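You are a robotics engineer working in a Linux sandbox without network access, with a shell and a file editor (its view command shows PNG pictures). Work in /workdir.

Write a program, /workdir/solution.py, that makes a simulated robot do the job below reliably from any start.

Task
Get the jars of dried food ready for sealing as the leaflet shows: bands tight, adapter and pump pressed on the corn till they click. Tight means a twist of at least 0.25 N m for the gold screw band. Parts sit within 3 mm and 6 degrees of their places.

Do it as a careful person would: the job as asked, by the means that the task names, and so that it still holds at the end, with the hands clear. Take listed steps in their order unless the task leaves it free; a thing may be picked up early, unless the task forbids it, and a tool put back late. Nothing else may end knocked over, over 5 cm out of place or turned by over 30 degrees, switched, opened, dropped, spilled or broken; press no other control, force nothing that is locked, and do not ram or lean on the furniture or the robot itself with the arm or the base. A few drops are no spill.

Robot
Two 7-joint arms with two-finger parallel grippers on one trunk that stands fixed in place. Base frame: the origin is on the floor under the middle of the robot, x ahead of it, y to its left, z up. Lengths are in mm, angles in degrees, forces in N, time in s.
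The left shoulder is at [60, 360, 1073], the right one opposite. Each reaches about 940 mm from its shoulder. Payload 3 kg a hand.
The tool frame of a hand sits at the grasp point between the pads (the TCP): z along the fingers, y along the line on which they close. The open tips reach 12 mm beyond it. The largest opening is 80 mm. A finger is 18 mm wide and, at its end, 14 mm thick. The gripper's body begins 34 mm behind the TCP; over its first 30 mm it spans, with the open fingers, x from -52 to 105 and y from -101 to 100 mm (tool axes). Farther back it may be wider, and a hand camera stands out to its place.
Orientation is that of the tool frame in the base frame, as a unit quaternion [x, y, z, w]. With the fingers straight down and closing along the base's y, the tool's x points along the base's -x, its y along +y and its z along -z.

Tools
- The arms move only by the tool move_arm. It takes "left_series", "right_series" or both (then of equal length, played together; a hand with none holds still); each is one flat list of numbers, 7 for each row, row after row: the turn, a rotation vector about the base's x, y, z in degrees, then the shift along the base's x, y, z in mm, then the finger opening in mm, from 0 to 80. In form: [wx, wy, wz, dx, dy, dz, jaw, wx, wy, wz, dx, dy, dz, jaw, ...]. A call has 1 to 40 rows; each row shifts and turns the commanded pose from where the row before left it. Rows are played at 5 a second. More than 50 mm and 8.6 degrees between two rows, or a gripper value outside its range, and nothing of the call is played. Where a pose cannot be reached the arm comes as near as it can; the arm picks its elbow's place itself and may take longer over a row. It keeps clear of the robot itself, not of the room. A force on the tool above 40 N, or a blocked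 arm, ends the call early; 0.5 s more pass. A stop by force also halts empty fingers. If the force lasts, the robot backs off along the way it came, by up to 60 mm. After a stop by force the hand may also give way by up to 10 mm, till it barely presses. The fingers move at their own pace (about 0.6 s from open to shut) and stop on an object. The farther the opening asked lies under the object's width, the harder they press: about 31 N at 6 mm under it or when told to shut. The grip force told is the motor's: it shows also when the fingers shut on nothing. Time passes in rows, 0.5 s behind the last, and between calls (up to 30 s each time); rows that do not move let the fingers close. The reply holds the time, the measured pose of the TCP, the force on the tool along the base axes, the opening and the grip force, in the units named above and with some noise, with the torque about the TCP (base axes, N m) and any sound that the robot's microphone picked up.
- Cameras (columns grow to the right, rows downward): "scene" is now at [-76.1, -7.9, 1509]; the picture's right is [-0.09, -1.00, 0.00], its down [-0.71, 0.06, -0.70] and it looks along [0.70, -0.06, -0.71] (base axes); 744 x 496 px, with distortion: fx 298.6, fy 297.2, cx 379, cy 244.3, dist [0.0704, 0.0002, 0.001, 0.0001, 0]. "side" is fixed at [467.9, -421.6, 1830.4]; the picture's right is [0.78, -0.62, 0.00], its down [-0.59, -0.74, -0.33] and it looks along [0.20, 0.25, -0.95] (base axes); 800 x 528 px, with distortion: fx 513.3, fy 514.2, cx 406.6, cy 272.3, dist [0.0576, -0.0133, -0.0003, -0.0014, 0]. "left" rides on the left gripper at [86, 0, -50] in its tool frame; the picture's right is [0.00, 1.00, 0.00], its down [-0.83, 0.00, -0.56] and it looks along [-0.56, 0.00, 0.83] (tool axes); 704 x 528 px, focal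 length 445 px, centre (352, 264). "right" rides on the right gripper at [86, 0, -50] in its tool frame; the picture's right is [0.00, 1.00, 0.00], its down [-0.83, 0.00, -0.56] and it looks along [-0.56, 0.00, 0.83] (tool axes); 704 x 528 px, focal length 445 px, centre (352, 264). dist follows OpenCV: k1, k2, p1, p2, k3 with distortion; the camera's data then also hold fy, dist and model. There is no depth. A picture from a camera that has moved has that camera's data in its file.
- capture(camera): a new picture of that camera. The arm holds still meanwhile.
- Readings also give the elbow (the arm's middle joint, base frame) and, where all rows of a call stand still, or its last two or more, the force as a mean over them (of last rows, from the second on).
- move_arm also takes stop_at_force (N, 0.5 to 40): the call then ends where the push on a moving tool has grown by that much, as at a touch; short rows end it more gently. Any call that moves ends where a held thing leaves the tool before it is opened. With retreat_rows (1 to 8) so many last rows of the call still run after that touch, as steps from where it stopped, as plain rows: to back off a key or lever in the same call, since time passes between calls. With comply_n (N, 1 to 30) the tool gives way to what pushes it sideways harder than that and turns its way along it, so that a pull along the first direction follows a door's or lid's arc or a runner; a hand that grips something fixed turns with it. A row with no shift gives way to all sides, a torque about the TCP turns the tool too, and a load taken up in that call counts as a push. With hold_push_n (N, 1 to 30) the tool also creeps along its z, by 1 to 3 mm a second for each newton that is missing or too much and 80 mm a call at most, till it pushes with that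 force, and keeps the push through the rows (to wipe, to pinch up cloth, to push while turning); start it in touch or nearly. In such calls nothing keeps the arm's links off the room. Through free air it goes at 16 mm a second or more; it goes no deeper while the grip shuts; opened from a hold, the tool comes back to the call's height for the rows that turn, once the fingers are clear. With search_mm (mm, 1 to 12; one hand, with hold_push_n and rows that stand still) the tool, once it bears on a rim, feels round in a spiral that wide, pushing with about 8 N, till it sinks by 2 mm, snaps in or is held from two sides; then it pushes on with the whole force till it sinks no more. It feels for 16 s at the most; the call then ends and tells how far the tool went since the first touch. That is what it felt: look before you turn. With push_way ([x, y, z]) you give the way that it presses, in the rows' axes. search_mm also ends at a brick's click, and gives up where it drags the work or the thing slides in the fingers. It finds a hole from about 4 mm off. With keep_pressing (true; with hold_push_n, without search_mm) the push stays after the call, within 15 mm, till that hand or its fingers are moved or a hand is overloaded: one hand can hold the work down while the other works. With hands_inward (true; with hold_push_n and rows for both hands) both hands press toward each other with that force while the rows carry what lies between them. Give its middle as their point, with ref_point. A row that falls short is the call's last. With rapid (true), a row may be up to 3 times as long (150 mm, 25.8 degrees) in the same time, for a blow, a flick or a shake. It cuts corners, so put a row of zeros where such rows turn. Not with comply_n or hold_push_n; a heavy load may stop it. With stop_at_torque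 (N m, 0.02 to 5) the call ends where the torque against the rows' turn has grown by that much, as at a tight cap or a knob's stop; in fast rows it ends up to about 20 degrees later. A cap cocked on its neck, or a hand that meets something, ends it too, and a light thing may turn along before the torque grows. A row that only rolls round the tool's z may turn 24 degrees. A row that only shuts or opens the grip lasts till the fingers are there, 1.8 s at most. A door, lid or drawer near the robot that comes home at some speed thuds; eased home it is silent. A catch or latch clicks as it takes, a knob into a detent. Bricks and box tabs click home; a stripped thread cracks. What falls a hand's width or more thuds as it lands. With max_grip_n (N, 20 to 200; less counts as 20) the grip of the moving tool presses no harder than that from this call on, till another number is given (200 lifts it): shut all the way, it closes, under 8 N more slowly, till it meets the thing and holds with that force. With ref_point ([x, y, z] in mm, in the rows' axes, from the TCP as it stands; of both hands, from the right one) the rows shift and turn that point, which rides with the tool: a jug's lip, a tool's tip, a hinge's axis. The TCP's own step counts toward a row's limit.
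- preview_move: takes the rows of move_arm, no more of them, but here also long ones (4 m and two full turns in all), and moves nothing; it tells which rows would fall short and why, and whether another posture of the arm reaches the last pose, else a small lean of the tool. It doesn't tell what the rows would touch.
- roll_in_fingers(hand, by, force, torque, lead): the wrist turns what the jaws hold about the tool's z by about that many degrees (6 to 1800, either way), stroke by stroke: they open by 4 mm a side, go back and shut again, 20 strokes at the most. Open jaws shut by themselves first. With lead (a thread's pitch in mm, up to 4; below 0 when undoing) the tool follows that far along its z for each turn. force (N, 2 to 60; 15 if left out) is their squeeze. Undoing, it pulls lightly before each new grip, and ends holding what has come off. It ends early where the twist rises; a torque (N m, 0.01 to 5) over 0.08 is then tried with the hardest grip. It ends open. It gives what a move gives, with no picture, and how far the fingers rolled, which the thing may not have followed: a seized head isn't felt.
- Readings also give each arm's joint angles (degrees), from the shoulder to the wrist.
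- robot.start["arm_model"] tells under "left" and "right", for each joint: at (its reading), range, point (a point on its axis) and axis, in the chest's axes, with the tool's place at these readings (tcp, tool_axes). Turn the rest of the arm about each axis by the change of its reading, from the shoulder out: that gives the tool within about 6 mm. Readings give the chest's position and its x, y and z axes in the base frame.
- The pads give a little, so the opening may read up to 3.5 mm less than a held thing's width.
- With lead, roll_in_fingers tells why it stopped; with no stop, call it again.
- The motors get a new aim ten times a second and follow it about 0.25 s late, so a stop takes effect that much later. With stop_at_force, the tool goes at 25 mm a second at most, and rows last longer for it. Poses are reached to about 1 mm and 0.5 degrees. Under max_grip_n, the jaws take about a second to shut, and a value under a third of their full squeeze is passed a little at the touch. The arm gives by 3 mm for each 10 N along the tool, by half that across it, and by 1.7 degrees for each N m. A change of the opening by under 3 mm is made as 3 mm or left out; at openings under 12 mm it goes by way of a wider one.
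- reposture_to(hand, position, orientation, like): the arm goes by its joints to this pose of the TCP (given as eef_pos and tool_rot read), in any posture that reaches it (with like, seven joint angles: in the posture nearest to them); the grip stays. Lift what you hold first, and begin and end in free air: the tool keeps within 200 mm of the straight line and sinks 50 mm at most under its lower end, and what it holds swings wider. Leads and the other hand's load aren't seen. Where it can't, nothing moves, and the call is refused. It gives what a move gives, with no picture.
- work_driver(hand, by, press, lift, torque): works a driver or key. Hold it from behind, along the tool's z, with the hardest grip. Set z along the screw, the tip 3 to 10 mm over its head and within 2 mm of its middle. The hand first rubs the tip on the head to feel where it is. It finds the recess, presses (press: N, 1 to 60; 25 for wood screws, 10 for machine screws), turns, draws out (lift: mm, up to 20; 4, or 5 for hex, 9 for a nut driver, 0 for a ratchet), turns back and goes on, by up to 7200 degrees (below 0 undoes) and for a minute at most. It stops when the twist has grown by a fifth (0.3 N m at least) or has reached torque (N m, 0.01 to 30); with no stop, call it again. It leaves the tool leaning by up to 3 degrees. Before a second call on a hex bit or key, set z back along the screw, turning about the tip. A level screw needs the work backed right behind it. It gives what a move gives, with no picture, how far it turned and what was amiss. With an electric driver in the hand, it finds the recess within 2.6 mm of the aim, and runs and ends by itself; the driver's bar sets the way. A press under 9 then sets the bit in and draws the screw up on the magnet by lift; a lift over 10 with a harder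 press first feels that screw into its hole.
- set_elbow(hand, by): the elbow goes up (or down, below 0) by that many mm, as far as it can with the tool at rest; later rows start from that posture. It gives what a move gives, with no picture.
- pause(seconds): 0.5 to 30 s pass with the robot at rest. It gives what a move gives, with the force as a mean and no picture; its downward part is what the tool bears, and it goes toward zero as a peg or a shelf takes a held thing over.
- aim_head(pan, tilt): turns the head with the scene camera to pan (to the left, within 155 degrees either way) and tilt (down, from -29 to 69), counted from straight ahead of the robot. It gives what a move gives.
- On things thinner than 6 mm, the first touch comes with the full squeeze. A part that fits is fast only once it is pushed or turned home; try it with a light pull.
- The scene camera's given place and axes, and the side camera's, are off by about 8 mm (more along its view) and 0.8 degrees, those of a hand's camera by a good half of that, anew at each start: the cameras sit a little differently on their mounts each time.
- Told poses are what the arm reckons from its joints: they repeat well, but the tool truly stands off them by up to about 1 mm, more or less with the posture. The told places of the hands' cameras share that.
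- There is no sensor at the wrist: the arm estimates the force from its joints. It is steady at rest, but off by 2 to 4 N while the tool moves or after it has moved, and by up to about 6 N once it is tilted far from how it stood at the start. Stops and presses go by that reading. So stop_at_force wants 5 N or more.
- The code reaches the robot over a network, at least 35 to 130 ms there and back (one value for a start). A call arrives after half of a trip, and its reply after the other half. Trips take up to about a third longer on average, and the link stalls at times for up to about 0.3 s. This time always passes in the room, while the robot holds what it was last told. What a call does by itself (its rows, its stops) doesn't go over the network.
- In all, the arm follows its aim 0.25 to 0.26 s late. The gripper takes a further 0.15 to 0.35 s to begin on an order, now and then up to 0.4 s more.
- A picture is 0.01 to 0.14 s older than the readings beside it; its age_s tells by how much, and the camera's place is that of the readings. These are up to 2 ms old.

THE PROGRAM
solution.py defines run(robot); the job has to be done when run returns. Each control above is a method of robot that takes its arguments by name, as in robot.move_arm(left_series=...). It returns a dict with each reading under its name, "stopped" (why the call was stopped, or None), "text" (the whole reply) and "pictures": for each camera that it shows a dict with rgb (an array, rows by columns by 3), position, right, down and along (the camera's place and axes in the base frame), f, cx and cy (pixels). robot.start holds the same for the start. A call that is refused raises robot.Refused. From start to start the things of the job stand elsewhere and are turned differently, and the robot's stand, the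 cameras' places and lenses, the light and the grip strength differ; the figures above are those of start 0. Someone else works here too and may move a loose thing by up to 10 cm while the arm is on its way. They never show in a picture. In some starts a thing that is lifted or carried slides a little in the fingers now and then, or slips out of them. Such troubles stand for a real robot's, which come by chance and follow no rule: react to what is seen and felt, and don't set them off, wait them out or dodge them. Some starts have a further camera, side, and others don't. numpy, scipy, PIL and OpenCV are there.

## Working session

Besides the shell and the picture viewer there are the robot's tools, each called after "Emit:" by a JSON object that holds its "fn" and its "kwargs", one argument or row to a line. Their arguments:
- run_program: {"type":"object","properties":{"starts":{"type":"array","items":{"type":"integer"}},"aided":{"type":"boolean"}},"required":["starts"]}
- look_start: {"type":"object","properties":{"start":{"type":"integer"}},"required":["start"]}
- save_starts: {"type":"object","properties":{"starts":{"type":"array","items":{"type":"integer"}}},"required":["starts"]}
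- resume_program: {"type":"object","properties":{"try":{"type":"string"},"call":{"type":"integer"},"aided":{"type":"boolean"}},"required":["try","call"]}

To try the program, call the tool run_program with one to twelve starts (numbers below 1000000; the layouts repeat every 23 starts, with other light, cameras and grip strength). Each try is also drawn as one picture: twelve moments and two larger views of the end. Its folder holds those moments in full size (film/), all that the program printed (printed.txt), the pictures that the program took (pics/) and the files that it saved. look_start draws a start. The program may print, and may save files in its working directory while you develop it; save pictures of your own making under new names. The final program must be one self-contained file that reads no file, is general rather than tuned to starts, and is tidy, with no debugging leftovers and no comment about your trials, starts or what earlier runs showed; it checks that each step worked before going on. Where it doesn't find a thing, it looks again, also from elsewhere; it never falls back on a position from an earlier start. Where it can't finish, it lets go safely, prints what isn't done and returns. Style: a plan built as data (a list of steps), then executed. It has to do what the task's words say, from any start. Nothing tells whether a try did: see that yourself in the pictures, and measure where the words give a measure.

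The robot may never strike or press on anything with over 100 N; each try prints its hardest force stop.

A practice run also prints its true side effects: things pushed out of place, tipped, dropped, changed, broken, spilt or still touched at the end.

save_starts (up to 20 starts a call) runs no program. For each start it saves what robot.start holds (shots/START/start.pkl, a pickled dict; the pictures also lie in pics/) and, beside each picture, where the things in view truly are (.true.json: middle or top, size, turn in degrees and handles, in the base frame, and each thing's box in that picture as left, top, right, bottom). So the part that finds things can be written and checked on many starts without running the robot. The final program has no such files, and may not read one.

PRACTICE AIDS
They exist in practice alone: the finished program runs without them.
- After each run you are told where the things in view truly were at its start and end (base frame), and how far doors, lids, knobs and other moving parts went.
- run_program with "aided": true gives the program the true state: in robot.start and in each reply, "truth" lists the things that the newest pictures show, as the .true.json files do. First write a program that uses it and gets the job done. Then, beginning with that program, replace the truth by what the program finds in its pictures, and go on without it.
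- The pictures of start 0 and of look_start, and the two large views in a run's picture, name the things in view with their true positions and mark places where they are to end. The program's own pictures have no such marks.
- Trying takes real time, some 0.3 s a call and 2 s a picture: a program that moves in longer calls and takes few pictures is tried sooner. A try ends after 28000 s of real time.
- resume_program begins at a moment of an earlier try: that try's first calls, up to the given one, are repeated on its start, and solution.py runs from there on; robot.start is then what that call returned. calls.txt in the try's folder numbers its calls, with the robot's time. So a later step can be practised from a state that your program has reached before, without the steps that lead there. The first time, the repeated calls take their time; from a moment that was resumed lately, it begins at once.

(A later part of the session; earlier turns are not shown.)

```bash
cd /workdir/dev; cat p1.py
```

```text
"""Gets four jars of dried food ready for sealing, in the order of the leaflet.

Lengths are in mm, angles in degrees and forces in N, all in the robot's base frame.
"""
from collections import Counter
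from dataclasses import dataclass, field, replace
from itertools import product

import cv2
import numpy as np
from scipy.optimize import least_squares
from scipy.spatial.transform import Rotation

UP = np.array([0.0, 0.0, 1.0])

# ---------------------------------------------------------------------------------------------
# The parts
# ---------------------------------------------------------------------------------------------

TABLE = 740.0           # height of the table's top
TRAY = 4.4              # a tray's floor over the table
TRAY_RIM = 11.0
TRAY_HALF = (166.0, 155.0)
LID_STAND = 12.0        # a lid's stand over the tray
PUMP_STAND = 11.0       # the nozzle of the pump in its stand, over the tray
BOARD = 19.0            # the holder's board over the table
THREAD = 4.8            # how far a band goes down as it is screwed on
RING_PITCH = 114.6
RING_CORNERS = {"peas": (-1, 1), "corn": (-1, -1), "carrots": (1, 1), "beets": (1, -1)}
FOODS = tuple(RING_CORNERS)
PARTS = Counter(FOODS, absorber=4, lid=4, band=3, adapter=1, pump=1)

# How high each part's foot ends over the board, and on what it sits.
LEVELS = {**dict.fromkeys(FOODS, 0.0), "absorber": 68.0, "lid": 96.7, "band": 84.0,
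          "adapter": 80.2, "pump": 121.2}

# Colour classes: ranges of hue and saturation in the plane (log R/G, log B/G).
COLOURS = {
    "wood": (-62, -44, 0.27, 0.66),
    "gold": (-105, -63, 0.20, 1.30),
    "teal": (152, 200, 0.16, 0.50),
    "peas": (-128, -93, 0.35, 2.00),
    "corn": (-92, -64, 0.40, 2.00),
    "carrots": (-50, -15, 0.35, 2.00),
    "beets": (-5, 45, 0.15, 2.00),
    "peas ring": (-140, -108, 0.45, 2.00),
    "corn ring": (-104, -69, 0.50, 3.00),
    "carrots ring": (-62, -35, 0.60, 3.00),
    "beets ring": (22, 60, 0.40, 2.00),
}
WOOD_CHROMA = np.array([0.26, -0.36], np.float32)


@dataclass(frozen=True)
class Shape:
    """A round part, as circles (radius, height, ...) about its axis.

    A slope is that of the surface's normal: 90 along the axis, 0 straight out.
    """
    hull: tuple         # (radius, height): their convex hull is the outline
    rims: tuple         # (radius, height, slope): edges on the surface
    patches: tuple      # (radius, height, slope, colour): what it looks like
    beside: tuple       # (radius, height, colour): where that colour has to end
    height: float
    crisp: float        # the share of its edges that a good picture shows

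    @property
    def radius(self):
        return max(radius for radius, _ in self.hull)


def jar_shape(food):
    return Shape(hull=((36.6, 5), (36.6, 71), (34.8, 80), (34.2, 91), (32.3, 97.3)),
                 rims=((32.3, 97.3, 90), (29.6, 98, 90), (30.5, 64, 90),
                       (36.8, 25, 0), (36.8, 50, 0)),
                 patches=tuple((r, 66, 90, c) for r in (8, 17, 25) for c in (food, "grainy")),
                 beside=((48, 66, food), (52, 66, "grainy")), height=98, crisp=0.7)


def ring_shape(food):
    colour = food + " ring"
    return Shape(hull=((43.7, 0), (43.7, 18.5)), rims=((43.7, 18.5, 90),),
                 patches=((41.5, 18.5, 90, colour),),
                 beside=((57, 10, colour),), height=18.5, crisp=0.9)


SHAPES = {
    "absorber": Shape(hull=((18, 1.5), (18, 14.5), (16.6, 16)),
                      rims=((18, 5, 0), (18, 11, 0)),
                      patches=((5, 16, 90, "bright"), (13, 16, 90, "bright")),
                      beside=((23, 9, "bright"),), height=16, crisp=0.85),
    "lid": Shape(hull=((33.9, 0.8), (33.5, 3)), rims=((29.6, 3, 90), (26.6, 1.8, 90)),
                 patches=tuple((r, 3, 90, "gold") for r in (6, 15, 24, 31)),
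                 beside=((41, 3, "gold"),), height=3, crisp=0.9),
    "band": Shape(hull=((36.2, 0.5), (36, 14.5), (34.8, 17)), rims=((28.5, 17, 90),),
                  patches=((32, 17, 90, "gold"),),
                  beside=((8, 9, "gold"), (48, 9, "gold")), height=17, crisp=0.95),
    "adapter": Shape(hull=((42.8, 1), (42.7, 18), (39.7, 25)),
                     rims=((5.5, 49.5, 90), (16.3, 51, 90)),
                     patches=((11, 51, 90, "teal"), (26, 30, 90, "teal"), (36, 26, 90, "teal")),
                     beside=((56, 14, "teal"),), height=51, crisp=0.85),
    "stand": Shape(hull=((26.6, 0), (26.6, 19)), rims=((17.2, 19, 90), (26.6, 19, 90)),
                   patches=((22, 19, 90, "teal"),),
                   beside=((38, 10, "teal"),), height=19, crisp=0.85),
    "pump": Shape(hull=((13, 10), (19.7, 21), (19.7, 96.5), (16.8, 100)),
                  rims=((19.8, 41, 0), (19.8, 76, 0), (8, 100.5, 90), (16.8, 100, 90)),
                  patches=((20, 30, 0, "white"), (20, 48, 0, "teal"), (20, 69, 0, "teal"),
                           (20, 88, 0, "white"), (13, 100, 90, "white"), (3, 100, 90, "teal")),
                  beside=((31, 58, "teal"),), height=100, crisp=0.75),
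    **{food: jar_shape(food) for food in FOODS},
    **{food + " ring": ring_shape(food) for food in FOODS},
}


@dataclass(eq=False)
class Thing:
    """A part and its pose: the middle of its foot, and the axis from there to its top."""
    kind: str
    foot: np.ndarray
    axis: np.ndarray = field(default_factory=UP.copy)
    edges: float = 0.0      # how well its edges matched the picture: about 1 at best
    colour: float = 0.0     # how well its colours did

    @property
    def shape(self):
        return SHAPES[self.kind]

    @property
    def middle(self):
        return self.at(self.shape.height / 2)

    @property
    def score(self):
        return 2 * self.edges + self.colour

    def at(self, height):
        return self.foot + height * self.axis

    def over(self, point, rise=0.0):
        """The same thing with its foot over a point, and higher by rise."""
        return replace(self, foot=at_height(point, self.foot[2] + rise))

    def overlaps(self, other):
        """Whether the two claim the same place, as seen from above."""
        if {self.kind, other.kind} == {"pump", "stand"}:
            return False
        mine, theirs = (np.linspace(t.at(0.2 * t.shape.height), t.at(0.85 * t.shape.height), 5)
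                        for t in (self, other))
        gap = np.linalg.norm((mine[:, None] - theirs)[..., :2], axis=-1).min()
        return gap < 0.75 * (self.shape.radius + other.shape.radius)

    def skin(self):
        """Points on its surface, for keeping clear of it."""
        circles = list(self.shape.hull) + [rim[:2] for rim in self.shape.rims]
        for (r0, h0), (r1, h1) in zip(self.shape.hull, self.shape.hull[1:]):
            circles += [(max(r0, r1), h) for h in np.arange(h0 + 12, h1, 12)]
        circles += [(r / 2, h) for r, h in (self.shape.hull[0], self.shape.hull[-1])]
        rounds = [self.at(h) + r * spokes(self.axis, 20) for r, h in circles]
        return np.concatenate(rounds + [[self.foot]])


# ---------------------------------------------------------------------------------------------
# Geometry
# ---------------------------------------------------------------------------------------------

def unit(v):
    return v / np.maximum(np.linalg.norm(v, axis=-1, keepdims=True), 1e-9)


def turn(rotation_vector):
    return Rotation.from_rotvec(rotation_vector, degrees=True).as_matrix()


def turn_between(before, after):
    return Rotation.from_matrix(after @ before.T).as_rotvec(degrees=True)


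def heading(degrees):
    angle = np.radians(degrees)
    return np.stack([np.cos(angle), np.sin(angle), 0 * angle], -1)


def bearing(v):
    return float(np.degrees(np.arctan2(v[1], v[0])))


def wrap(degrees):
    return (degrees + 180) % 360 - 180


def apart(a, b):
    """The distance of two points as seen from above."""
    return float(np.hypot(a[0] - b[0], a[1] - b[1]))


def at_height(point, z):
    return np.array([point[0], point[1], z], float)


def spokes(axis, count):
    """Unit vectors evenly spread round an axis."""
    first = unit(np.cross([0, 1, 0] if abs(axis[2]) > 0.7 else UP, axis))
    flat = heading(np.arange(count) * 360 / count)
    return flat[:, :1] * first + flat[:, 1:2] * np.cross(axis, first)


def grid(xs, ys, z):
    x, y = np.meshgrid(xs, ys, indexing="ij")
    return np.stack([x, y, np.full(x.shape, float(z))], -1)


@dataclass(frozen=True, eq=False)
class Pose:
    """A place and an orientation of the tool."""
    position: np.ndarray
    rotation: np.ndarray

    def shifted(self, by):
        return Pose(self.position + by, self.rotation)

    def backed(self, by):
        """The pose drawn back along the fingers."""
        return self.shifted(-by * self.rotation[:, 2])

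    def raised_to(self, z):
        return Pose(at_height(self.position, max(z, self.position[2])), self.rotation)

    def turned(self, rotation_vector, pivot):
        change = turn(rotation_vector)
        return Pose(pivot + change @ (self.position - pivot), change @ self.rotation)

    def to_base(self, points):
        return self.position + points @ self.rotation.T

    def to_tool(self, points):
        return (points - self.position) @ self.rotation

    def holding(self, thing):
        """The thing in the tool's frame."""
        return replace(thing, foot=self.to_tool(thing.foot), axis=thing.axis @ self.rotation)

    def carrying(self, load):
        """The load in the base frame."""
        return replace(load, foot=self.to_base(load.foot), axis=self.rotation @ load.axis)


@dataclass(frozen=True, eq=False)
class Slab:
    """A rectangle on the table: a tray or the holder's board. middle is level with its edge."""
    middle: np.ndarray
    yaw: float
    half: tuple = (118.0, 115.0)

    def point(self, x, y):
        return self.middle + x * heading(self.yaw) + y * heading(self.yaw + 90)

    def distance(self, points):
        """How far these points lie outside of it, as seen from above."""
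        return (abs((points - self.middle) @ turn(self.yaw * UP))[..., :2] - self.half).max(-1)

    def skin(self, inset=0.0):
        corners = [self.point(x * (self.half[0] - inset), y * (self.half[1] - inset))
                   for x, y in ((1, 1), (-1, 1), (-1, -1), (1, -1), (1, 1))]
        return np.concatenate([np.linspace(a, b, 80) for a, b in zip(corners, corners[1:])])


def ring_of(holder, food):
    return Thing(food + " ring", holder.point(*np.multiply(RING_CORNERS[food], RING_PITCH / 2)))


# ---------------------------------------------------------------------------------------------
# Seeing
# ---------------------------------------------------------------------------------------------

def chroma(rgb):
    logs = np.log(cv2.GaussianBlur(rgb.astype(np.float32), (0, 0), 0.9) + 6)
    return logs[..., [0, 2]] - logs[..., [1]]


def colour_cast(pictures):
    """The colour of the light as a camera shows it, judged by the wood in its pictures."""
    tones = np.concatenate([chroma(p["rgb"])[(p["rgb"].max(-1) < 245) & (p["rgb"].max(-1) > 70)][::7]
                            for p in pictures])
    wood = np.array([0.34, -0.48])
    for reach in (0.2, 0.12, 0.1):
        near = np.linalg.norm(tones - wood, axis=1) < reach
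        if near.any():
            wood = np.median(tones[near], axis=0)
    return (wood - WOOD_CHROMA).astype(np.float32)


class View:
    """A hand camera's picture. mount corrects the camera's told place: a shift and a turn."""

    def __init__(self, picture, mount, cast):
        self.picture = picture
        self.rgb = np.asarray(picture["rgb"])
        self.focal = picture["f"]
        self.centre = np.array([picture["cx"], picture["cy"]])
        self.cast = cast
        self.remount(mount)
        lab = cv2.cvtColor(self.rgb.astype(np.float32) / 255, cv2.COLOR_RGB2Lab)
        self.lab = cv2.GaussianBlur(lab, (0, 0), 0.8)
        self.slopes = [cv2.Sobel(self.lab, -1, *order, scale=1 / 8) for order in ((1, 0), (0, 1))]
        tone = chroma(self.rgb) - cast
        self.hue = np.degrees(np.arctan2(tone[..., 1], tone[..., 0]))
        self.saturation = np.linalg.norm(tone, axis=-1)
        self.clear = np.pad(np.ones(np.array(self.hue.shape) - 6, np.float32), 3)
        self.masks = {}

    def remount(self, mount):
        told = np.array([self.picture[key] for key in ("right", "down", "along")])
        self.place = np.asarray(self.picture["position"]) + mount[:3] @ told
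        self.axes = turn(mount[3:]) @ told

    def project(self, points):
        local = (points - self.place) @ self.axes.T
        return local[..., :2] / np.maximum(local[..., 2:], 1.0) * self.focal + self.centre

    def lift(self, pixels, z):
        """The points at height z that show at these pixels."""
        flat = (np.asarray(pixels, float) - self.centre) / self.focal
        rays = np.concatenate([flat, np.ones_like(flat[..., :1])], -1) @ self.axes
        return self.place + rays * (z - self.place[2]) / np.minimum(rays[..., 2:], -1e-3)

    def without(self, clouds):
        """The clear part of the picture, less what lies behind these clouds of points."""
        clear = self.clear.copy()
        for points in clouds:
            pixels = np.clip(self.project(points), -3000, 3000).astype(np.int32)
            cv2.fillConvexPoly(clear, cv2.convexHull(pixels), 0)
            cv2.polylines(clear, [cv2.convexHull(pixels)], True, 0, 7)
        return clear

    def hide(self, *clouds):
        self.clear = self.without(clouds)

    def mask(self, colour):
        if colour not in self.masks:
            self.masks[colour] = self.classify(colour).astype(np.float32)
        return self.masks[colour]

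    def classify(self, colour):
        light = self.lab[..., 0]
        if colour == "grainy":
            along, across = (slope[..., 0] / (light + 15) for slope in self.slopes)
            xx, yy, xy = (cv2.GaussianBlur(m, (0, 0), 4)
                          for m in (along * along, across * across, along * across))
            return xx + yy - np.hypot(xx - yy, 2 * xy) > 0.0004
        if colour == "bright":
            around = cv2.blur(cv2.blur(light, (111, 111)), (111, 111))
            return self.mask("white") * (light > np.minimum(1.08 * around, 98))
        if colour == "white":
            warm = (abs(wrap(self.hue + 60)) < 70) & (self.saturation < 0.17)
            return ((warm | (self.saturation < 0.11)) & (light > 25)) | (self.rgb.min(-1) > 232)
        low, high, pale, deep = COLOURS[colour]
        return (((self.hue - low) % 360 < high - low)
                & (self.saturation > pale) & (self.saturation < deep))


def sample(image, pixels):
    """The image's values at any array of pixel positions; zero outside of it."""
    flat = np.clip(pixels.reshape(-1, 2), -9, 9999).astype(np.float32)
    table = np.resize(flat, (len(flat) // 512 + 1, 512, 2))
    values = cv2.remap(image, table, None, cv2.INTER_LINEAR).reshape(-1, *image.shape[2:])
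    return values[:len(flat)].reshape(pixels.shape[:-1] + image.shape[2:])


def facing(view, points, out, axis, slope):
    normal = out * np.cos(np.radians(slope)) + axis * np.sin(np.radians(slope))
    return (unit(view.place - points) * normal).sum(-1)


def colour_match(view, shape, feet, axis):
    """How well the colours fit a part at each of these places: 1 at best."""
    out = spokes(axis, 16)
    feet = feet[..., None, :]
    counts = {}
    for radius, height, slope, colour in shape.patches:
        points = feet + radius * out + height * axis
        pixels = view.project(points)
        faces = facing(view, points, out, axis, slope) > 0.25
        shown = faces * sample(view.clear, pixels)
        count = np.sum([shown * sample(view.mask(colour), pixels), shown, faces], -1)
        counts[colour] = counts.get(colour, 0) + count
    match = np.min([hits / np.maximum(shown, 0.6 * due + 1)
                    for hits, shown, due in counts.values()], axis=0)
    spill = 0
    for radius, height, colour in shape.beside:
        pixels = view.project(feet + radius * out + height * axis)
        shown = sample(view.clear, pixels)
        share = (shown * sample(view.mask(colour), pixels)).sum(-1) / (shown.sum(-1) + 1)
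        spill = np.maximum(spill, share)
    return match * (1 - spill ** 2)


def outline(view, thing, count=90):
    """Points on the edges that a thing should show, and their normals in the picture."""
    out = spokes(thing.axis, 72)
    cloud = np.concatenate([thing.at(h) + r * out for r, h in thing.shape.hull])
    pixels = view.project(cloud)
    order = cv2.convexHull(pixels.astype(np.float32), returnPoints=False)[:, 0]
    order = np.append(order, order[0])
    sides = np.diff(pixels[order], axis=0)
    run = np.append(0, np.cumsum(np.linalg.norm(sides, axis=1) + 1e-6))
    marks = (np.arange(count) + 0.5) * run[-1] / count
    points = [np.stack([np.interp(marks, run, c) for c in cloud[order].T], -1)]
    tangents = [sides[np.searchsorted(run, marks) - 1]]
    for radius, height, slope in thing.shape.rims:
        rim = thing.at(height) + radius * out
        faces = facing(view, rim, out, thing.axis, slope) > 0.2
        pixels = view.project(rim)
        points.append(rim[faces])
        tangents.append((np.roll(pixels, -1, 0) - np.roll(pixels, 1, 0))[faces])
    return np.concatenate(points), unit(np.concatenate(tangents))[:, ::-1] * [1, -1]


def edge_strength(view, pixels, normals):
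    """How strongly the picture changes along the normals, and not across them."""
    du, dv = (sample(slope, pixels) for slope in view.slopes)
    along = np.linalg.norm(du * normals[..., :1] + dv * normals[..., 1:], axis=-1)
    across = np.linalg.norm(du * normals[..., 1:] - dv * normals[..., :1], axis=-1)
    return np.maximum(along - 1.5 * across, 0) * (sample(view.clear, pixels) > 0.99)


def match_edges(view, thing, reach):
    """Pairs the outline with edges about reach pixels off: points, normals, pixels, share."""
    points, normals = outline(view, thing)
    pixels = view.project(points)
    offsets = np.arange(-2 * reach, 2 * reach + 0.1, 0.25)
    strength = edge_strength(view, pixels[:, None] + offsets[:, None] * normals[:, None],
                             normals[:, None])
    strength = cv2.GaussianBlur(strength, (7, 1), 1.5)
    peak = np.zeros(strength.shape, bool)
    peak[:, 1:-1] = (strength[:, 1:-1] > strength[:, :-2]) & (strength[:, 1:-1] >= strength[:, 2:])
    merit = peak * (strength > 0.6) * np.sqrt(strength) * np.exp(-0.5 * (offsets / reach) ** 2)
    found = merit.max(1) > 0
    offset = offsets[merit.argmax(1)]
    shown = max((sample(view.clear, pixels) > 0.99).sum(), 0.5 * len(points))
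    share = (found & (abs(offset) < 1.3)).sum() / shown / thing.shape.crisp
    return points[found], normals[found], (pixels + offset[:, None] * normals)[found], share


def slide_to_edges(view, thing, reach, ways=np.eye(3)[:2]):
    """The thing, shifted along the given ways to where its outline meets most edges."""
    points, normals = outline(view, thing, 60)
    steps = np.linspace(-reach, reach, 2 * min(int(reach / 0.7), 12) + 1)
    shifts = np.array(list(product(steps, repeat=len(ways)))) @ ways
    strength = edge_strength(view, view.project(points + shifts[:, None]), normals)
    return replace(thing, foot=thing.foot + shifts[(strength / (strength + 2)).sum(1).argmax()])


def fit(view, thing, doubt=(30, 30, 0, 0, 0, 10), axes=np.eye(3)):
    """Fits a thing's outline to a picture. doubt: about its place along and turn about the axes."""
    doubt = np.maximum(doubt, 0.01)
    guess, pivot = thing, thing.middle

    def moved(points, change):
        return pivot + axes @ change[:3] + (points - pivot) @ turn(axes @ change[3:]).T

    change = np.zeros(6)
    for reach in (3, 2, 1.5, 1):
        points, normals, pixels, _ = match_edges(view, thing, reach)
        first = pivot + (points - pivot - axes @ change[:3]) @ turn(axes @ change[3:])
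        now = view.project(points)
        rows = np.stack([((view.project(moved(first, change + step)) - now) * normals).sum(1) * 100
                         for step in np.eye(6) / 100], 1)
        misses, step = ((pixels - now) * normals).sum(1), np.zeros(6)
        for _ in range(5):
            weighted = rows.T * 0.3 / (1 + ((misses - rows @ step) / (0.5 * reach)) ** 2)
            step = np.linalg.solve(weighted @ rows + np.diag(doubt ** -2),
                                   weighted @ misses - change / doubt ** 2)
        change = change + step
        thing = replace(guess, foot=moved(guess.foot, change),
                        axis=turn(axes @ change[3:]) @ guess.axis)
    return replace(thing, edges=match_edges(view, thing, 1)[3],
                   colour=float(colour_match(view, thing.shape, thing.foot, thing.axis)))


def sight(view, thing, reach=10):
    """The thing as a picture shows it, within reach of where it should be; None if it does not."""
    guess = slide_to_edges(view, thing, reach)
    level, askew = fit(view, guess), fit(view, guess, (30, 30, 5, 5, 5, 10))
    best = askew if askew.edges > level.edges + 0.15 else level
    if thing.kind in ("lid", "absorber") and best.edges + best.colour < 1.05:
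        return None
    return best if best.edges > 0.62 else None


def end_match(view, pump):
    """How well the picture shows the pump's two ends, which tell the way it points."""
    points, normals = outline(view, pump)
    ends = abs((points - pump.foot) @ pump.axis - 58) > 38
    strength = edge_strength(view, view.project(points[ends]), normals[ends])
    return (strength / (strength + 2)).mean()


def right_way_round(views, thing):
    """A lying pump looks much the same from either end: this tries both."""
    if thing.kind != "pump" or thing.axis[2] > 0.5:
        return thing
    return max(thing, replace(thing, foot=thing.at(117), axis=-thing.axis), key=lambda pump: sum(
        end_match(view, fit(view, slide_to_edges(view, pump, 3))) for view in views))


def resting_poses(kind):
    """The ways a part may rest: the height of its middle over the floor, and its axis."""
    shape = SHAPES[kind]
    poses = [(shape.height / 2, UP)]
    if kind == "lid":
        poses += [(shape.height / 2 + LID_STAND, UP)]
    if kind == "pump":
        poses += [(shape.height / 2 + PUMP_STAND, UP)]
        poses += [(shape.radius, heading(angle)) for angle in range(0, 360, 15)]
    return poses


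def find(view, kind, floors, most=8):
    """What looks like this kind of part and rests on one of these floor points."""
    shape = SHAPES[kind]
    guesses = []
    for height, axis in resting_poses(kind):
        middles = floors + height * UP
        middles = middles[(sample(view.clear, view.project(middles)) > 0)
                          & (unit(view.place - middles)[:, 2] > 0.3)]
        feet = middles - axis * shape.height / 2
        if kind == "pump":
            feet = feet[sample(view.mask("teal"), view.project(feet + 58 * axis))
                        + abs(axis[2]) > 0]
        match = colour_match(view, shape, feet, axis) if len(feet) else np.zeros(1)
        for _ in range(most):
            best = match.argmax()
            if match[best] < 0.4:
                break
            gaps = np.linalg.norm(feet - feet[best], axis=1)
            level_with_it = (gaps < 0.6 * shape.radius) & (match > match[best] - 0.04)
            guesses.append(Thing(kind, feet[level_with_it].mean(0), axis, colour=match[best]))
            match[gaps < 1.3 * shape.radius] = 0
    guesses = sorted(guesses, key=lambda guess: -guess.colour)[:2 * most]
    things = [fit(view, slide_to_edges(view, guess, 8)) for guess in guesses]
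    return [thing for thing in things if thing.edges > 0.7 and thing.colour > 0.45]


def find_parts(views, kinds, floors):
    """The parts that these pictures show. Of two in one place, the one seen more often counts."""
    sightings = [[thing for kind in kinds for thing in find(view, kind, floors)] for view in views]

    def support(thing):
        return thing.score + sum(
            max([other.score - 1.5 for other in seen if other.kind == thing.kind
                 and np.linalg.norm(other.foot - thing.foot) < 4], default=0)
            for seen in sightings)

    kept = []
    for thing in sorted(sum(sightings, []), key=support, reverse=True):
        if not any(thing.overlaps(other) for other in kept):
            kept.append(right_way_round(views, thing))
    return kept


def find_holder(view):
    """Where the colours of the holder's four rings match best, and how well: 1 at best."""
    step = 4
    feet = grid(np.arange(400, 1050, step), np.arange(-500, 450, step), TABLE + BOARD)
    maps = {food: colour_match(view, SHAPES[food + " ring"], feet, UP).astype(np.float32)
            for food in FOODS}
    found = []
    for yaw in range(0, 360, 2):
        match = 0
        for food in FOODS:
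            x, y, _ = ring_of(Slab(np.zeros(3), yaw), food).foot / step
            match = match + cv2.warpAffine(maps[food], np.array([[1, 0, -y], [0, 1, -x]]),
                                           feet.shape[1::-1]) / len(FOODS)
        match = cv2.GaussianBlur(match, (0, 0), 0.6)
        found.append((Slab(feet.reshape(-1, 3)[match.argmax()], yaw), float(match.max())))
    return max(found, key=lambda entry: entry[1])


def rings_in(view, holder, reach, rise):
    """The rings that a picture shows well, each fitted by itself."""
    rings = {food: fit(view, slide_to_edges(view, ring_of(holder, food), reach),
                       (30, 30, rise, 0, 0, 0)) for food in FOODS}
    return {food: ring for food, ring in rings.items() if ring.edges > 0.5 and ring.colour > 0.4}


def holder_under(rings):
    """The holder's pose that goes with two or more of its rings."""
    seen = np.array([complex(*ring.foot[:2]) for ring in rings.values()])
    model = np.array([complex(*RING_CORNERS[food]) for food in rings]) * RING_PITCH / 2
    yaw = np.angle(np.vdot(model - model.mean(), seen))
    middle = (seen - model * np.exp(1j * yaw)).mean()
    return Slab(np.array([middle.real, middle.imag, TABLE + BOARD]), np.degrees(yaw))


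def calibrate(views, holder):
    """The camera's mount and the holder's pose that explain the rings in all these pictures."""
    def unpack(values):
        return values[:6], Slab(holder.middle + [*values[6:8], 0], holder.yaw + values[8])

    def misses(values, pairs):
        mount, board = unpack(values)
        errors = [mount / [5, 5, 8, 0.6, 0.6, 0.6]]
        for view, food, offsets, normals, pixels in pairs:
            view.remount(mount)
            seen = view.project(ring_of(board, food).foot + offsets)
            errors.append(((seen - pixels) * normals).sum(1))
        return np.concatenate(errors)

    values = np.zeros(9)
    for reach, rise in ((20, 8), (6, 2), (2, 0.5)):
        mount, board = unpack(values)
        pairs = []
        for view in views:
            view.remount(mount)
            for food, ring in rings_in(view, board, reach, rise).items():
                points, normals, pixels, _ = match_edges(view, ring, 1)
                top = points[:, 2] > ring.middle[2]
                pairs.append((view, food, points[top] - ring.foot, normals[top], pixels[top]))
        result = least_squares(misses, values, args=(pairs,), loss="soft_l1", f_scale=0.5)
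        values = result.x
    return (*unpack(values), len(pairs), float(np.median(abs(result.fun))))


def find_tray(views, cells):
    """Where a tray's rim best parts the wood from the rest on a grid, and how well: 1 at best."""
    step = cells[1, 0, 0] - cells[0, 0, 0]
    shown = [sample(view.clear, view.project(cells)) for view in views]
    votes = [1 - 2 * sample(view.mask("wood"), view.project(cells)) for view in views]
    metal = (np.multiply(shown, votes).sum(0) / np.maximum(sum(shown), 1)).astype(np.float32)
    around = grid(*[np.arange(-250 // step, 250 // step + 1) * step] * 2, 0)
    found = []
    for yaw in range(180):
        outside = Slab(np.zeros(3), yaw, TRAY_HALF).distance(around)
        template = -np.sign(outside) * (abs(outside) < 12)
        match = cv2.filter2D(metal, -1, template / abs(template).sum(), borderType=cv2.BORDER_CONSTANT)
        found.append((Slab(cells.reshape(-1, 3)[match.argmax()], yaw, TRAY_HALF), float(match.max())))
    return max(found, key=lambda entry: entry[1])
```

```bash
cd /workdir/dev; cat p2.py p3.py
```

```text
# ---------------------------------------------------------------------------------------------
# Moving
# ---------------------------------------------------------------------------------------------

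OPEN = 80.0                                 # the jaws' widest opening
REACH = 712.0                               # from the shoulder to the middle of the wrist
UPPER_ARM, FOREARM = 326.6, 392.8
WRIST_SPAN = 148.0                          # how far the tool may roll from its middle position
CAMERA = np.array([86.0, 0.0, -50.0])       # the hand camera in the tool's frame
CAMERA_AXIS = np.array([-0.5624, 0.0, 0.8268])
HAND_BODY = np.array([[(-24, -102, -60), (24, 102, -34)], [(-33, -102, -100), (33, 102, -60)],
                      [(-53, -20, -86), (114, 20, -44)], [(-45, -45, -220), (45, 45, -100)]])


class Trouble(Exception):
    """Something did not go as it should."""


def attitude(yaw, pitch=0.0):
    """Fingers down, the camera toward the robot at yaw 0. A negative pitch lifts the camera."""
    return turn([0, 0, yaw]) @ turn([0, 180 - pitch, 0])


def watching(target, distance, rotation):
    """The pose of this orientation in which the camera looks at a target."""
    return Pose(target - rotation @ (CAMERA + distance * CAMERA_AXIS), rotation)


def swing(start, end):
    """The shortest turn that takes one direction to another."""
    axis = np.cross(start, end)
    angle = np.degrees(np.arctan2(np.linalg.norm(axis), start @ end))
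    return angle * (unit(axis) if np.linalg.norm(axis) > 1e-6 else spokes(start, 1)[0])


def lean_of(pose):
    return float(np.linalg.norm(swing(-UP, pose.rotation[:, 2])))


def finger_boxes(opening):
    """The fingers as boxes (low corner, high corner) in the tool's frame."""
    half = opening / 2
    finger = np.array([[(-9, half, -10), (9, half + 14.5, 12)],
                       [(-11, half + 3, -34), (11, half + 27, -10)]])
    return np.concatenate([finger, np.sort(finger * [1, -1, 1], axis=1)])


def hand_boxes(opening):
    return np.concatenate([finger_boxes(opening), HAND_BODY])


def corners(boxes):
    return boxes[:, list(product((0, 1), repeat=3)), [0, 1, 2]]


def clearance(pose, opening, points):
    """How near the hand comes to any of these points."""
    boxes = hand_boxes(opening)
    local = pose.to_tool(points)[:, None]
    outside = np.maximum(np.maximum(boxes[:, 0] - local, local - boxes[:, 1]), 0)
    return float(np.sqrt((outside ** 2).sum(-1).min(initial=1e4)))


class Arm:
    """One arm with its gripper and camera. aim is the commanded pose, pose the measured one."""

    def __init__(self, robot, name):
        self.robot, self.name = robot, name
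        self.side = 1 if name == "left" else -1
        self.shoulder = np.array([60.0, 360.0 * self.side, 1073.0])
        self.mount = np.zeros(6)
        self.cast = colour_cast([robot.start["pictures"][name]])
        self.load = None
        self.heard = ""
        self.read(robot.start)
        self.aim, self.jaw = self.pose, OPEN

    def read(self, reply):
        rotation = Rotation.from_quat(reply[f"{self.name}_tool_rot"]).as_matrix()
        self.pose = Pose(np.array(reply[f"{self.name}_eef_pos"], float), rotation)
        self.joints = list(reply[f"{self.name}_joint angles"])
        self.width = reply[f"{self.name}_gripper_width"]
        self.force = np.array(reply[f"{self.name}_contact_force"], float)
        self.torque = np.array(reply[f"{self.name}_wrist_torque"], float)
        self.stopped = reply["stopped"]
        self.heard += " ".join(line for line in reply["text"].splitlines() if "heard" in line)

    # -- what it can reach

    def middle_yaw(self, position):
        return bearing(position - self.shoulder) - 45 * self.side

    def wrist(self, pose):
        """The tool's lean as a rotation vector, and its roll from the wrist's middle position."""
        lean = swing(-UP, pose.rotation[:, 2])
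        yaw = bearing(-turn(-lean) @ pose.rotation[:, 0])
        return lean, wrap(yaw - self.middle_yaw(pose.position))

    def posed(self, position, lean, roll):
        return Pose(position, turn(lean) @ attitude(self.middle_yaw(position) + roll))

    def upright(self, position, roll=0.0):
        return self.posed(position, np.zeros(3), roll)

    def across(self, position, line):
        """The upright pose in which the jaws shut along a line."""
        return self.upright(position, (bearing(line) - self.middle_yaw(position)) % 180 - 90)

    def slack(self, pose):
        """How far this pose is from the arm's limits, with the elbow up; below 0 beyond them."""
        fingers = pose.rotation[:, 2]
        forearm = last_joint = pose.position - 207 * fingers - self.shoulder
        for _ in range(3):
            offset = unit(forearm - (forearm @ fingers) * fingers)
            wrist = last_joint - 88 * offset
            length, ahead = np.linalg.norm(wrist), unit(at_height(wrist, 0))
            cosine = (length ** 2 + FOREARM ** 2 - UPPER_ARM ** 2) / (2 * length * FOREARM)
            dip = 0.21 + np.arccos(min(cosine, 1)) - np.arcsin(wrist[2] / length)
            forearm = np.cos(dip) * ahead - np.sin(dip) * UP
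        bend = np.degrees(-fingers @ (np.sin(dip) * ahead + np.cos(dip) * UP))
        roll = wrap(bearing(-offset @ pose.rotation) + 45 * self.side)
        return min(REACH - length, 3 * (bend - 8), 2 * (WRIST_SPAN - abs(roll)),
                   2 * (170 - abs(self.wrist(pose)[1])))

    def pointing(self, target, distance, roll):
        """A pose that points the fingers at a target, as upright as the arm's length allows."""
        sideways = unit(np.cross(target - self.shoulder, UP))
        poses = [self.posed(target + distance * turn(lean * sideways) @ UP, lean * sideways, roll)
                 for lean in range(0, 50, 5)]
        return next((pose for pose in poses if self.slack(pose) > 30), poses[-1])

    def viewpoint(self, target, distance):
        """A pose from which the camera looks down on a target."""
        def cost(pose):
            slant = np.linalg.norm(swing(-UP, pose.rotation @ CAMERA_AXIS))
            outward = pose.rotation[:, 2] @ unit(at_height(target - self.shoulder, 0))
            return (slant + 0.4 * lean_of(pose) + 5 * max(0, 30 - self.slack(pose))
                    + 0.05 * abs(self.wrist(pose)[1]) + 50 * max(0, -outward))

        return min((watching(target, distance, attitude(yaw, pitch))
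                    for yaw in range(0, 360, 15) for pitch in (0, -12, -24)), key=cost)

    # -- motion

    def path(self, start, end, stride=35.0, twist=8.0):
        """Poses on the straight way between two poses, turning the way the wrist can."""
        first, last = (np.hstack([pose.position, *self.wrist(pose)]) for pose in (start, end))
        change = last - first
        swung = self.middle_yaw(end.position) - self.middle_yaw(start.position)
        count = max(np.linalg.norm(change[:3]) / stride,
                    (np.linalg.norm(change[3:6]) + abs(change[6] + swung) + abs(swung) / 3) / twist)
        steps = np.linspace(first, last, int(count) + 2)[1:]
        return [self.posed(step[:3], step[3:6], step[6]) for step in steps]

    def route(self, waypoints, stride):
        legs = zip((self.aim, *waypoints), waypoints)
        return [pose for start, end in legs for pose in self.path(start, end, stride)]

    def play(self, poses, **options):
        """Moves through these poses, one to a row. Tells whether the motion was stopped."""
        for first in range(0, len(poses), 40):
            rows = []
            for pose in poses[first:first + 40]:
                rows += [*turn_between(self.aim.rotation, pose.rotation),
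                         *(pose.position - self.aim.position), self.jaw]
                self.aim = pose
            series = {f"{self.name}_series": [float(value) for value in rows]}
            self.read(self.robot.move_arm(**series, **options))
            self.follow_up()
            if self.stopped:
                return True
        return False

    def follow_up(self):
        """Draws the aim toward the measured pose, which scatters a little about the true aim."""
        shift = self.pose.position - self.aim.position
        twist = turn_between(self.aim.rotation, self.pose.rotation)
        lost = self.stopped or np.linalg.norm(shift) > 1.6 or np.linalg.norm(twist) > 1.2
        share = 1.0 if lost else 0.3
        self.aim = self.aim.turned(share * twist, self.aim.position).shifted(share * shift)

    def move(self, *waypoints, stride=35.0):
        """Moves through free air."""
        stopped = self.play(self.route(waypoints, stride))
        self.check_load()
        if stopped:
            raise Trouble(f"the {self.name} arm was stopped: {self.stopped}")
        if np.linalg.norm(self.pose.position - waypoints[-1].position) > 12:
            raise Trouble(f"the {self.name} arm fell short")

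    def feel(self, force, *waypoints):
        """Moves slowly and stops at a touch. Tells whether it touched."""
        touched = self.play(self.route(waypoints, 4.5), stop_at_force=force)
        self.check_load()
        return touched

    def push(self, force, poses=None, **options):
        """Presses down, at rest or on the way through these poses, and then eases off.

        Under such a load the arm gives upward and outward, so the rows draw it inward.
        Returns why it was stopped, if it was.
        """
        give = force * (0.6 * UP + 0.11 * unit(at_height(self.aim.position - self.shoulder, 0)))
        poses = [pose.shifted(-at_height(give, 0) * min(1, (row + 1) / 3) * ("search_mm" not in options))
                 for row, pose in enumerate(poses or [self.aim] * 8)]
        if self.play(poses, hold_push_n=force, push_way=[0, 0, -1], **options):
            return self.stopped
        self.play(self.path(self.aim, self.aim.shifted(0.85 * give), 3))
        return ""

    def travel(self, goal, ceiling):
        """Goes to a pose with the hand and its load above the ceiling on the way."""
        points = corners(hand_boxes(OPEN)).reshape(-1, 3)
        if self.load:
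            points = np.concatenate([points, self.load.skin()])
        hang = max(-(points @ pose.rotation[2]).min()
                   for pose in [self.aim] + self.path(self.aim, goal))
        height = ceiling + hang
        self.move(self.aim.raised_to(height), goal.raised_to(height), goal)

    def raise_elbow(self):
        """Takes the elbow back to straight up. The hand may swing meanwhile."""
        like = [-bearing(self.aim.position - self.shoulder), 0, 0, 120, 0, 60, self.joints[6]]
        self.read(self.robot.reposture_to(
            hand=self.name, position=self.aim.position.tolist(), like=like,
            orientation=Rotation.from_matrix(self.aim.rotation).as_quat().tolist()))
        self.follow_up()

    def set_jaws(self, opening):
        self.jaw = opening
        for _ in range(3):
            before = self.width
            self.play([self.aim] * 2)
            if abs(self.width - opening) < 2 or abs(self.width - before) < 0.6 or not opening:
                break

    def grip(self, pose, width):
        """Feels its way to a pose and shuts the jaws on something of this width."""
        if self.feel(8, pose.backed(-0.8 * pose.to_tool(self.aim.position)[2]), pose):
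            raise Trouble("the fingers met something on their way in")
        opening = self.jaw
        self.set_jaws(0)
        shut = self.width
        if abs(shut - width) > 3:
            self.set_jaws(opening)
            raise Trouble(f"the jaws shut to {shut:.0f} mm instead of {width:.0f} mm")

    def release(self, opening):
        """Lets go and draws the hand back."""
        self.load = None
        self.set_jaws(opening)
        self.move(self.aim.backed(HOVER), stride=20)

    def find_load(self, view):
        """Sees how the load sits between the jaws, and leaves it out of the picture's account."""
        axes, thing = self.pose.rotation, self.pose.carrying(self.load)
        kept, slid = (fit(view, guess, (3, 0.2, 3, 0.3, 4, 0), axes)
                      for guess in (thing, slide_to_edges(view, thing, 5, axes.T[[0, 2]])))
        thing = slid if slid.edges > kept.edges + 0.15 else kept
        if thing.edges > 0.5:
            self.load = self.pose.holding(thing)
        view.hide(self.pose.carrying(self.load).skin())

    def check_load(self):
        if self.load and self.width < HOLDS[self.load.kind].width - 6:
            kind, self.load = self.load.kind, None
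            raise Trouble(f"the {kind} slipped out of the fingers")

    def look(self):
        """A picture from the hand's camera, with the fingers left out of account."""
        picture = self.robot.capture(camera=self.name)["pictures"][self.name]
        view = View(picture, self.mount, self.cast)
        view.hide(*self.pose.to_base(corners(finger_boxes(self.width) + np.array([[-1], [1]]))))
        return view


# ---------------------------------------------------------------------------------------------
# What is on the table, and how to take it
# ---------------------------------------------------------------------------------------------

@dataclass(frozen=True)
class Hold:
    """How a part is held and brought to its seat."""
    grips: tuple        # where on its axis the pads bear, and how far beyond the TCP: best first
    width: float        # what the jaws read on it
    opening: float      # of the jaws round it
    entry: float        # how far over its place it may first touch
    peek: tuple         # how far beside and over its place the camera sees past it to the seat
    pitches: tuple = (0, -10, 10, -20, 20, -30)


HOLDS = {
    **dict.fromkeys(FOODS, Hold(((92, 5),), 65.2, OPEN, 19, (20, 115))),
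    "absorber": Hold(((12, 8), (12, 9.5)), 34.2, 46, 30, (0, 85)),
    "lid": Hold(((1.5, 7),), 65.7, OPEN, 4, (10, 65)),
    "band": Hold(((9, 5), (11, 6), (13, 7)), 71.7, OPEN, 16, (20, 75)),
    "adapter": Hold(((44, 4),), 33.2, 52, 20, (35, 85)),
    "pump": Hold(((80, 3), (88, 3), (60, 3), (30, 3)), 38.5, 49, 10, (0, 22), (45, 35, 55, 90)),
}
HOVER = 65.0            # how far short of a grasp the hand stops to look


class Scene:
    """What is known of the table. A stack is a ring of the holder and all that stands in it."""

    def __init__(self):
        self.holder = None
        self.trays = []
        self.loose = []
        self.stacks = {food: [Thing(food + " ring", (TABLE + BOARD) * UP)] for food in FOODS}

    def set_holder(self, holder):
        self.holder = holder
        for food in FOODS:
            self.set_stack(food, ring_of(holder, food).foot)

    def set_stack(self, food, middle):
        self.stacks[food] = [thing.over(middle) for thing in self.stacks[food]]

    def place(self, kind, food):
        """A part where it is to end."""
        return Thing(kind, self.stacks[food][0].at(LEVELS[kind]))

    def seat(self, food):
        """The part on which the next one is centred."""
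        return [thing for thing in self.stacks[food] if thing.kind != "absorber"][-1]

    def placed(self):
        return sum(self.stacks.values(), [])

    def ceiling(self):
        """A height at which nothing is in the way."""
        if not self.trays:
            return TABLE + 135
        return max(thing.skin()[:, 2].max() for thing in self.loose + self.placed()) + 15

    def floor(self, points):
        """These points, set down on the table, a tray or the holder's board."""
        points = np.array(points, float)
        points[..., 2] = TABLE
        for slab, level in [(tray, TRAY) for tray in self.trays] + [(self.holder, BOARD)]:
            points[..., 2] = np.where(slab.distance(points) < 0, TABLE + level, points[..., 2])
        return points

    def obstacles(self, thing):
        """Points on all that stands round a thing."""
        others = [other for other in self.loose + self.placed() if not other.overlaps(thing)]
        return np.concatenate([other.skin() for other in others + self.trays + [self.holder]]
                              + [tray.skin(7) for tray in self.trays])


@dataclass(frozen=True, eq=False)
class Grasp:
    """A way to take a thing or to set it down."""
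    cost: float
    arm: Arm = None
    thing: Thing = None
    pose: Pose = None


NO_GRASP = Grasp(np.inf)


def cheapest(grasps):
    return min(grasps, key=lambda grasp: grasp.cost, default=NO_GRASP)


def load_for(kind, pitch, height, depth):
    """A part in the tool's frame, as it is meant to sit between the jaws."""
    axis = UP @ attitude(0, pitch)
    return Thing(kind, depth * UP - height * axis, axis)


def pose_for(load, thing, rotation):
    """The tool's pose, near to the given orientation, that makes the load lie as the thing does."""
    rotation = turn(swing(rotation @ load.axis, thing.axis)) @ rotation
    return Pose(thing.foot - rotation @ load.foot, rotation)


class Site:
    """A thing, or the place for one, with what stands round it."""

    def __init__(self, scene, thing):
        self.thing = thing
        self.floor = scene.floor(thing.middle)[2]
        self.leftward = thing.middle[1] - scene.holder.middle[1]
        points = scene.obstacles(thing)
        self.points = points[np.linalg.norm(points[:, :2] - thing.middle[:2], axis=1) < 190]

    def approach(self, arm, load):
        """Of all the tool's poses round the thing's axis, the one with most room and reach."""
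        thing, opening = self.thing, HOLDS[self.thing.kind].opening
        hand = corners(hand_boxes(opening)).reshape(-1, 3)
        first = pose_for(load, thing, attitude(0))
        crossing = (max(0, -self.leftward * arm.side) / 90) ** 4
        grasps = []
        for spin in range(0, 360, 10):
            pose = first.turned(spin * thing.axis, thing.foot)
            if lean_of(pose) > 60 or pose.to_base(hand)[:, 2].min() < self.floor + 1.2:
                continue
            spare = min(arm.slack(pose), arm.slack(pose.raised_to(TABLE + 220)))
            room = clearance(pose, opening, self.points) if spare > 0 else 0
            if room > 1.2:
                cost = (lean_of(pose) + 150 / room + 0.5 * max(0, 20 - spare)
                        + 0.03 * abs(arm.wrist(pose)[1]) + crossing)
                grasps.append(Grasp(cost, arm, thing, pose))
        return cheapest(grasps)


def plan_grasp(scene, arms, things, places):
    """The best way to take one of these things so that it can be set down at one of the places."""
    kind = places[0].kind
    sources, targets = ([Site(scene, thing) for thing in group] for group in (things, places))
    grasps = []
    for pitch, (rank, grip), arm in product(HOLDS[kind].pitches, enumerate(HOLDS[kind].grips), arms):
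        load = load_for(kind, pitch, *grip)
        if clearance(Pose(np.zeros(3), np.eye(3)), OPEN, load.skin()) < 2:
            continue
        extra = 8 * rank + cheapest(site.approach(arm, load) for site in targets).cost
        if extra < cheapest(grasps).cost:
            take = cheapest(site.approach(arm, load) for site in sources)
            grasps.append(replace(take, cost=take.cost + extra))
    return cheapest(grasps)


def free_spots(scene, thing):
    """Ways to lay a thing down on the trays, with room round it and near to the holder."""
    points = scene.obstacles(thing)[::3, :2]
    lying = thing.axis[2] < 0.5
    height = thing.shape.radius if lying else thing.shape.height / 2
    spots = []
    for tray in scene.trays:
        cells = np.array([tray.point(x, y) for x, y in product(range(-120, 121, 10), repeat=2)])
        room = np.linalg.norm(cells[:, None, :2] - points, axis=-1).min(1)
        far = np.linalg.norm(cells[:, :2] - [500, scene.holder.middle[1]], axis=1)
        best = (np.minimum(room, 90) - 0.1 * far).argmax()
        middle = at_height(cells[best], TABLE + TRAY + height)
        if room[best] > (thing.shape.height / 2 if lying else thing.shape.radius) + 8:
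            spots += [Thing(thing.kind, middle - axis * thing.shape.height / 2, axis)
                      for axis in (heading(np.arange(0, 360, 30)) if lying else [UP])]
    return spots


def strain(arm, holder, lean):
    """By how much an arm with its fingers at this lean is too short for the farthest ring."""
    top = max((ring_of(holder, food).at(190) for food in FOODS),
              key=lambda point: apart(point, arm.shoulder))
    return max(0, 10 - arm.slack(arm.posed(top, lean * unit(np.cross(top - arm.shoulder, UP)), 0)))


def plan_pull(scene, left, right):
    """The least shift of the holder between the trays that brings its rings within easy reach."""
    points = np.concatenate([thing.skin() for thing in scene.trays + scene.loose])
    front = max(tray.skin()[:, 0].min() for tray in scene.trays)
    gap = min(scene.holder.distance(points).min() - 1, 4)
    options = []
    for direction in range(156, 205, 2):
        for length in range(0, 250, 5):
            shift = length * heading(direction)
            holder = replace(scene.holder, middle=scene.holder.middle + shift)
            room = holder.distance(points).min()
            if length and (room < gap or holder.middle[0] < front + 65):
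                break
            cost = 4 * strain(right, holder, 0) + strain(left, holder, 20) + 0.2 * length
            options.append((cost - 0.3 * min(room, 12) * (length > 0), shift))
    return min(options, key=lambda option: option[0])[1]
```

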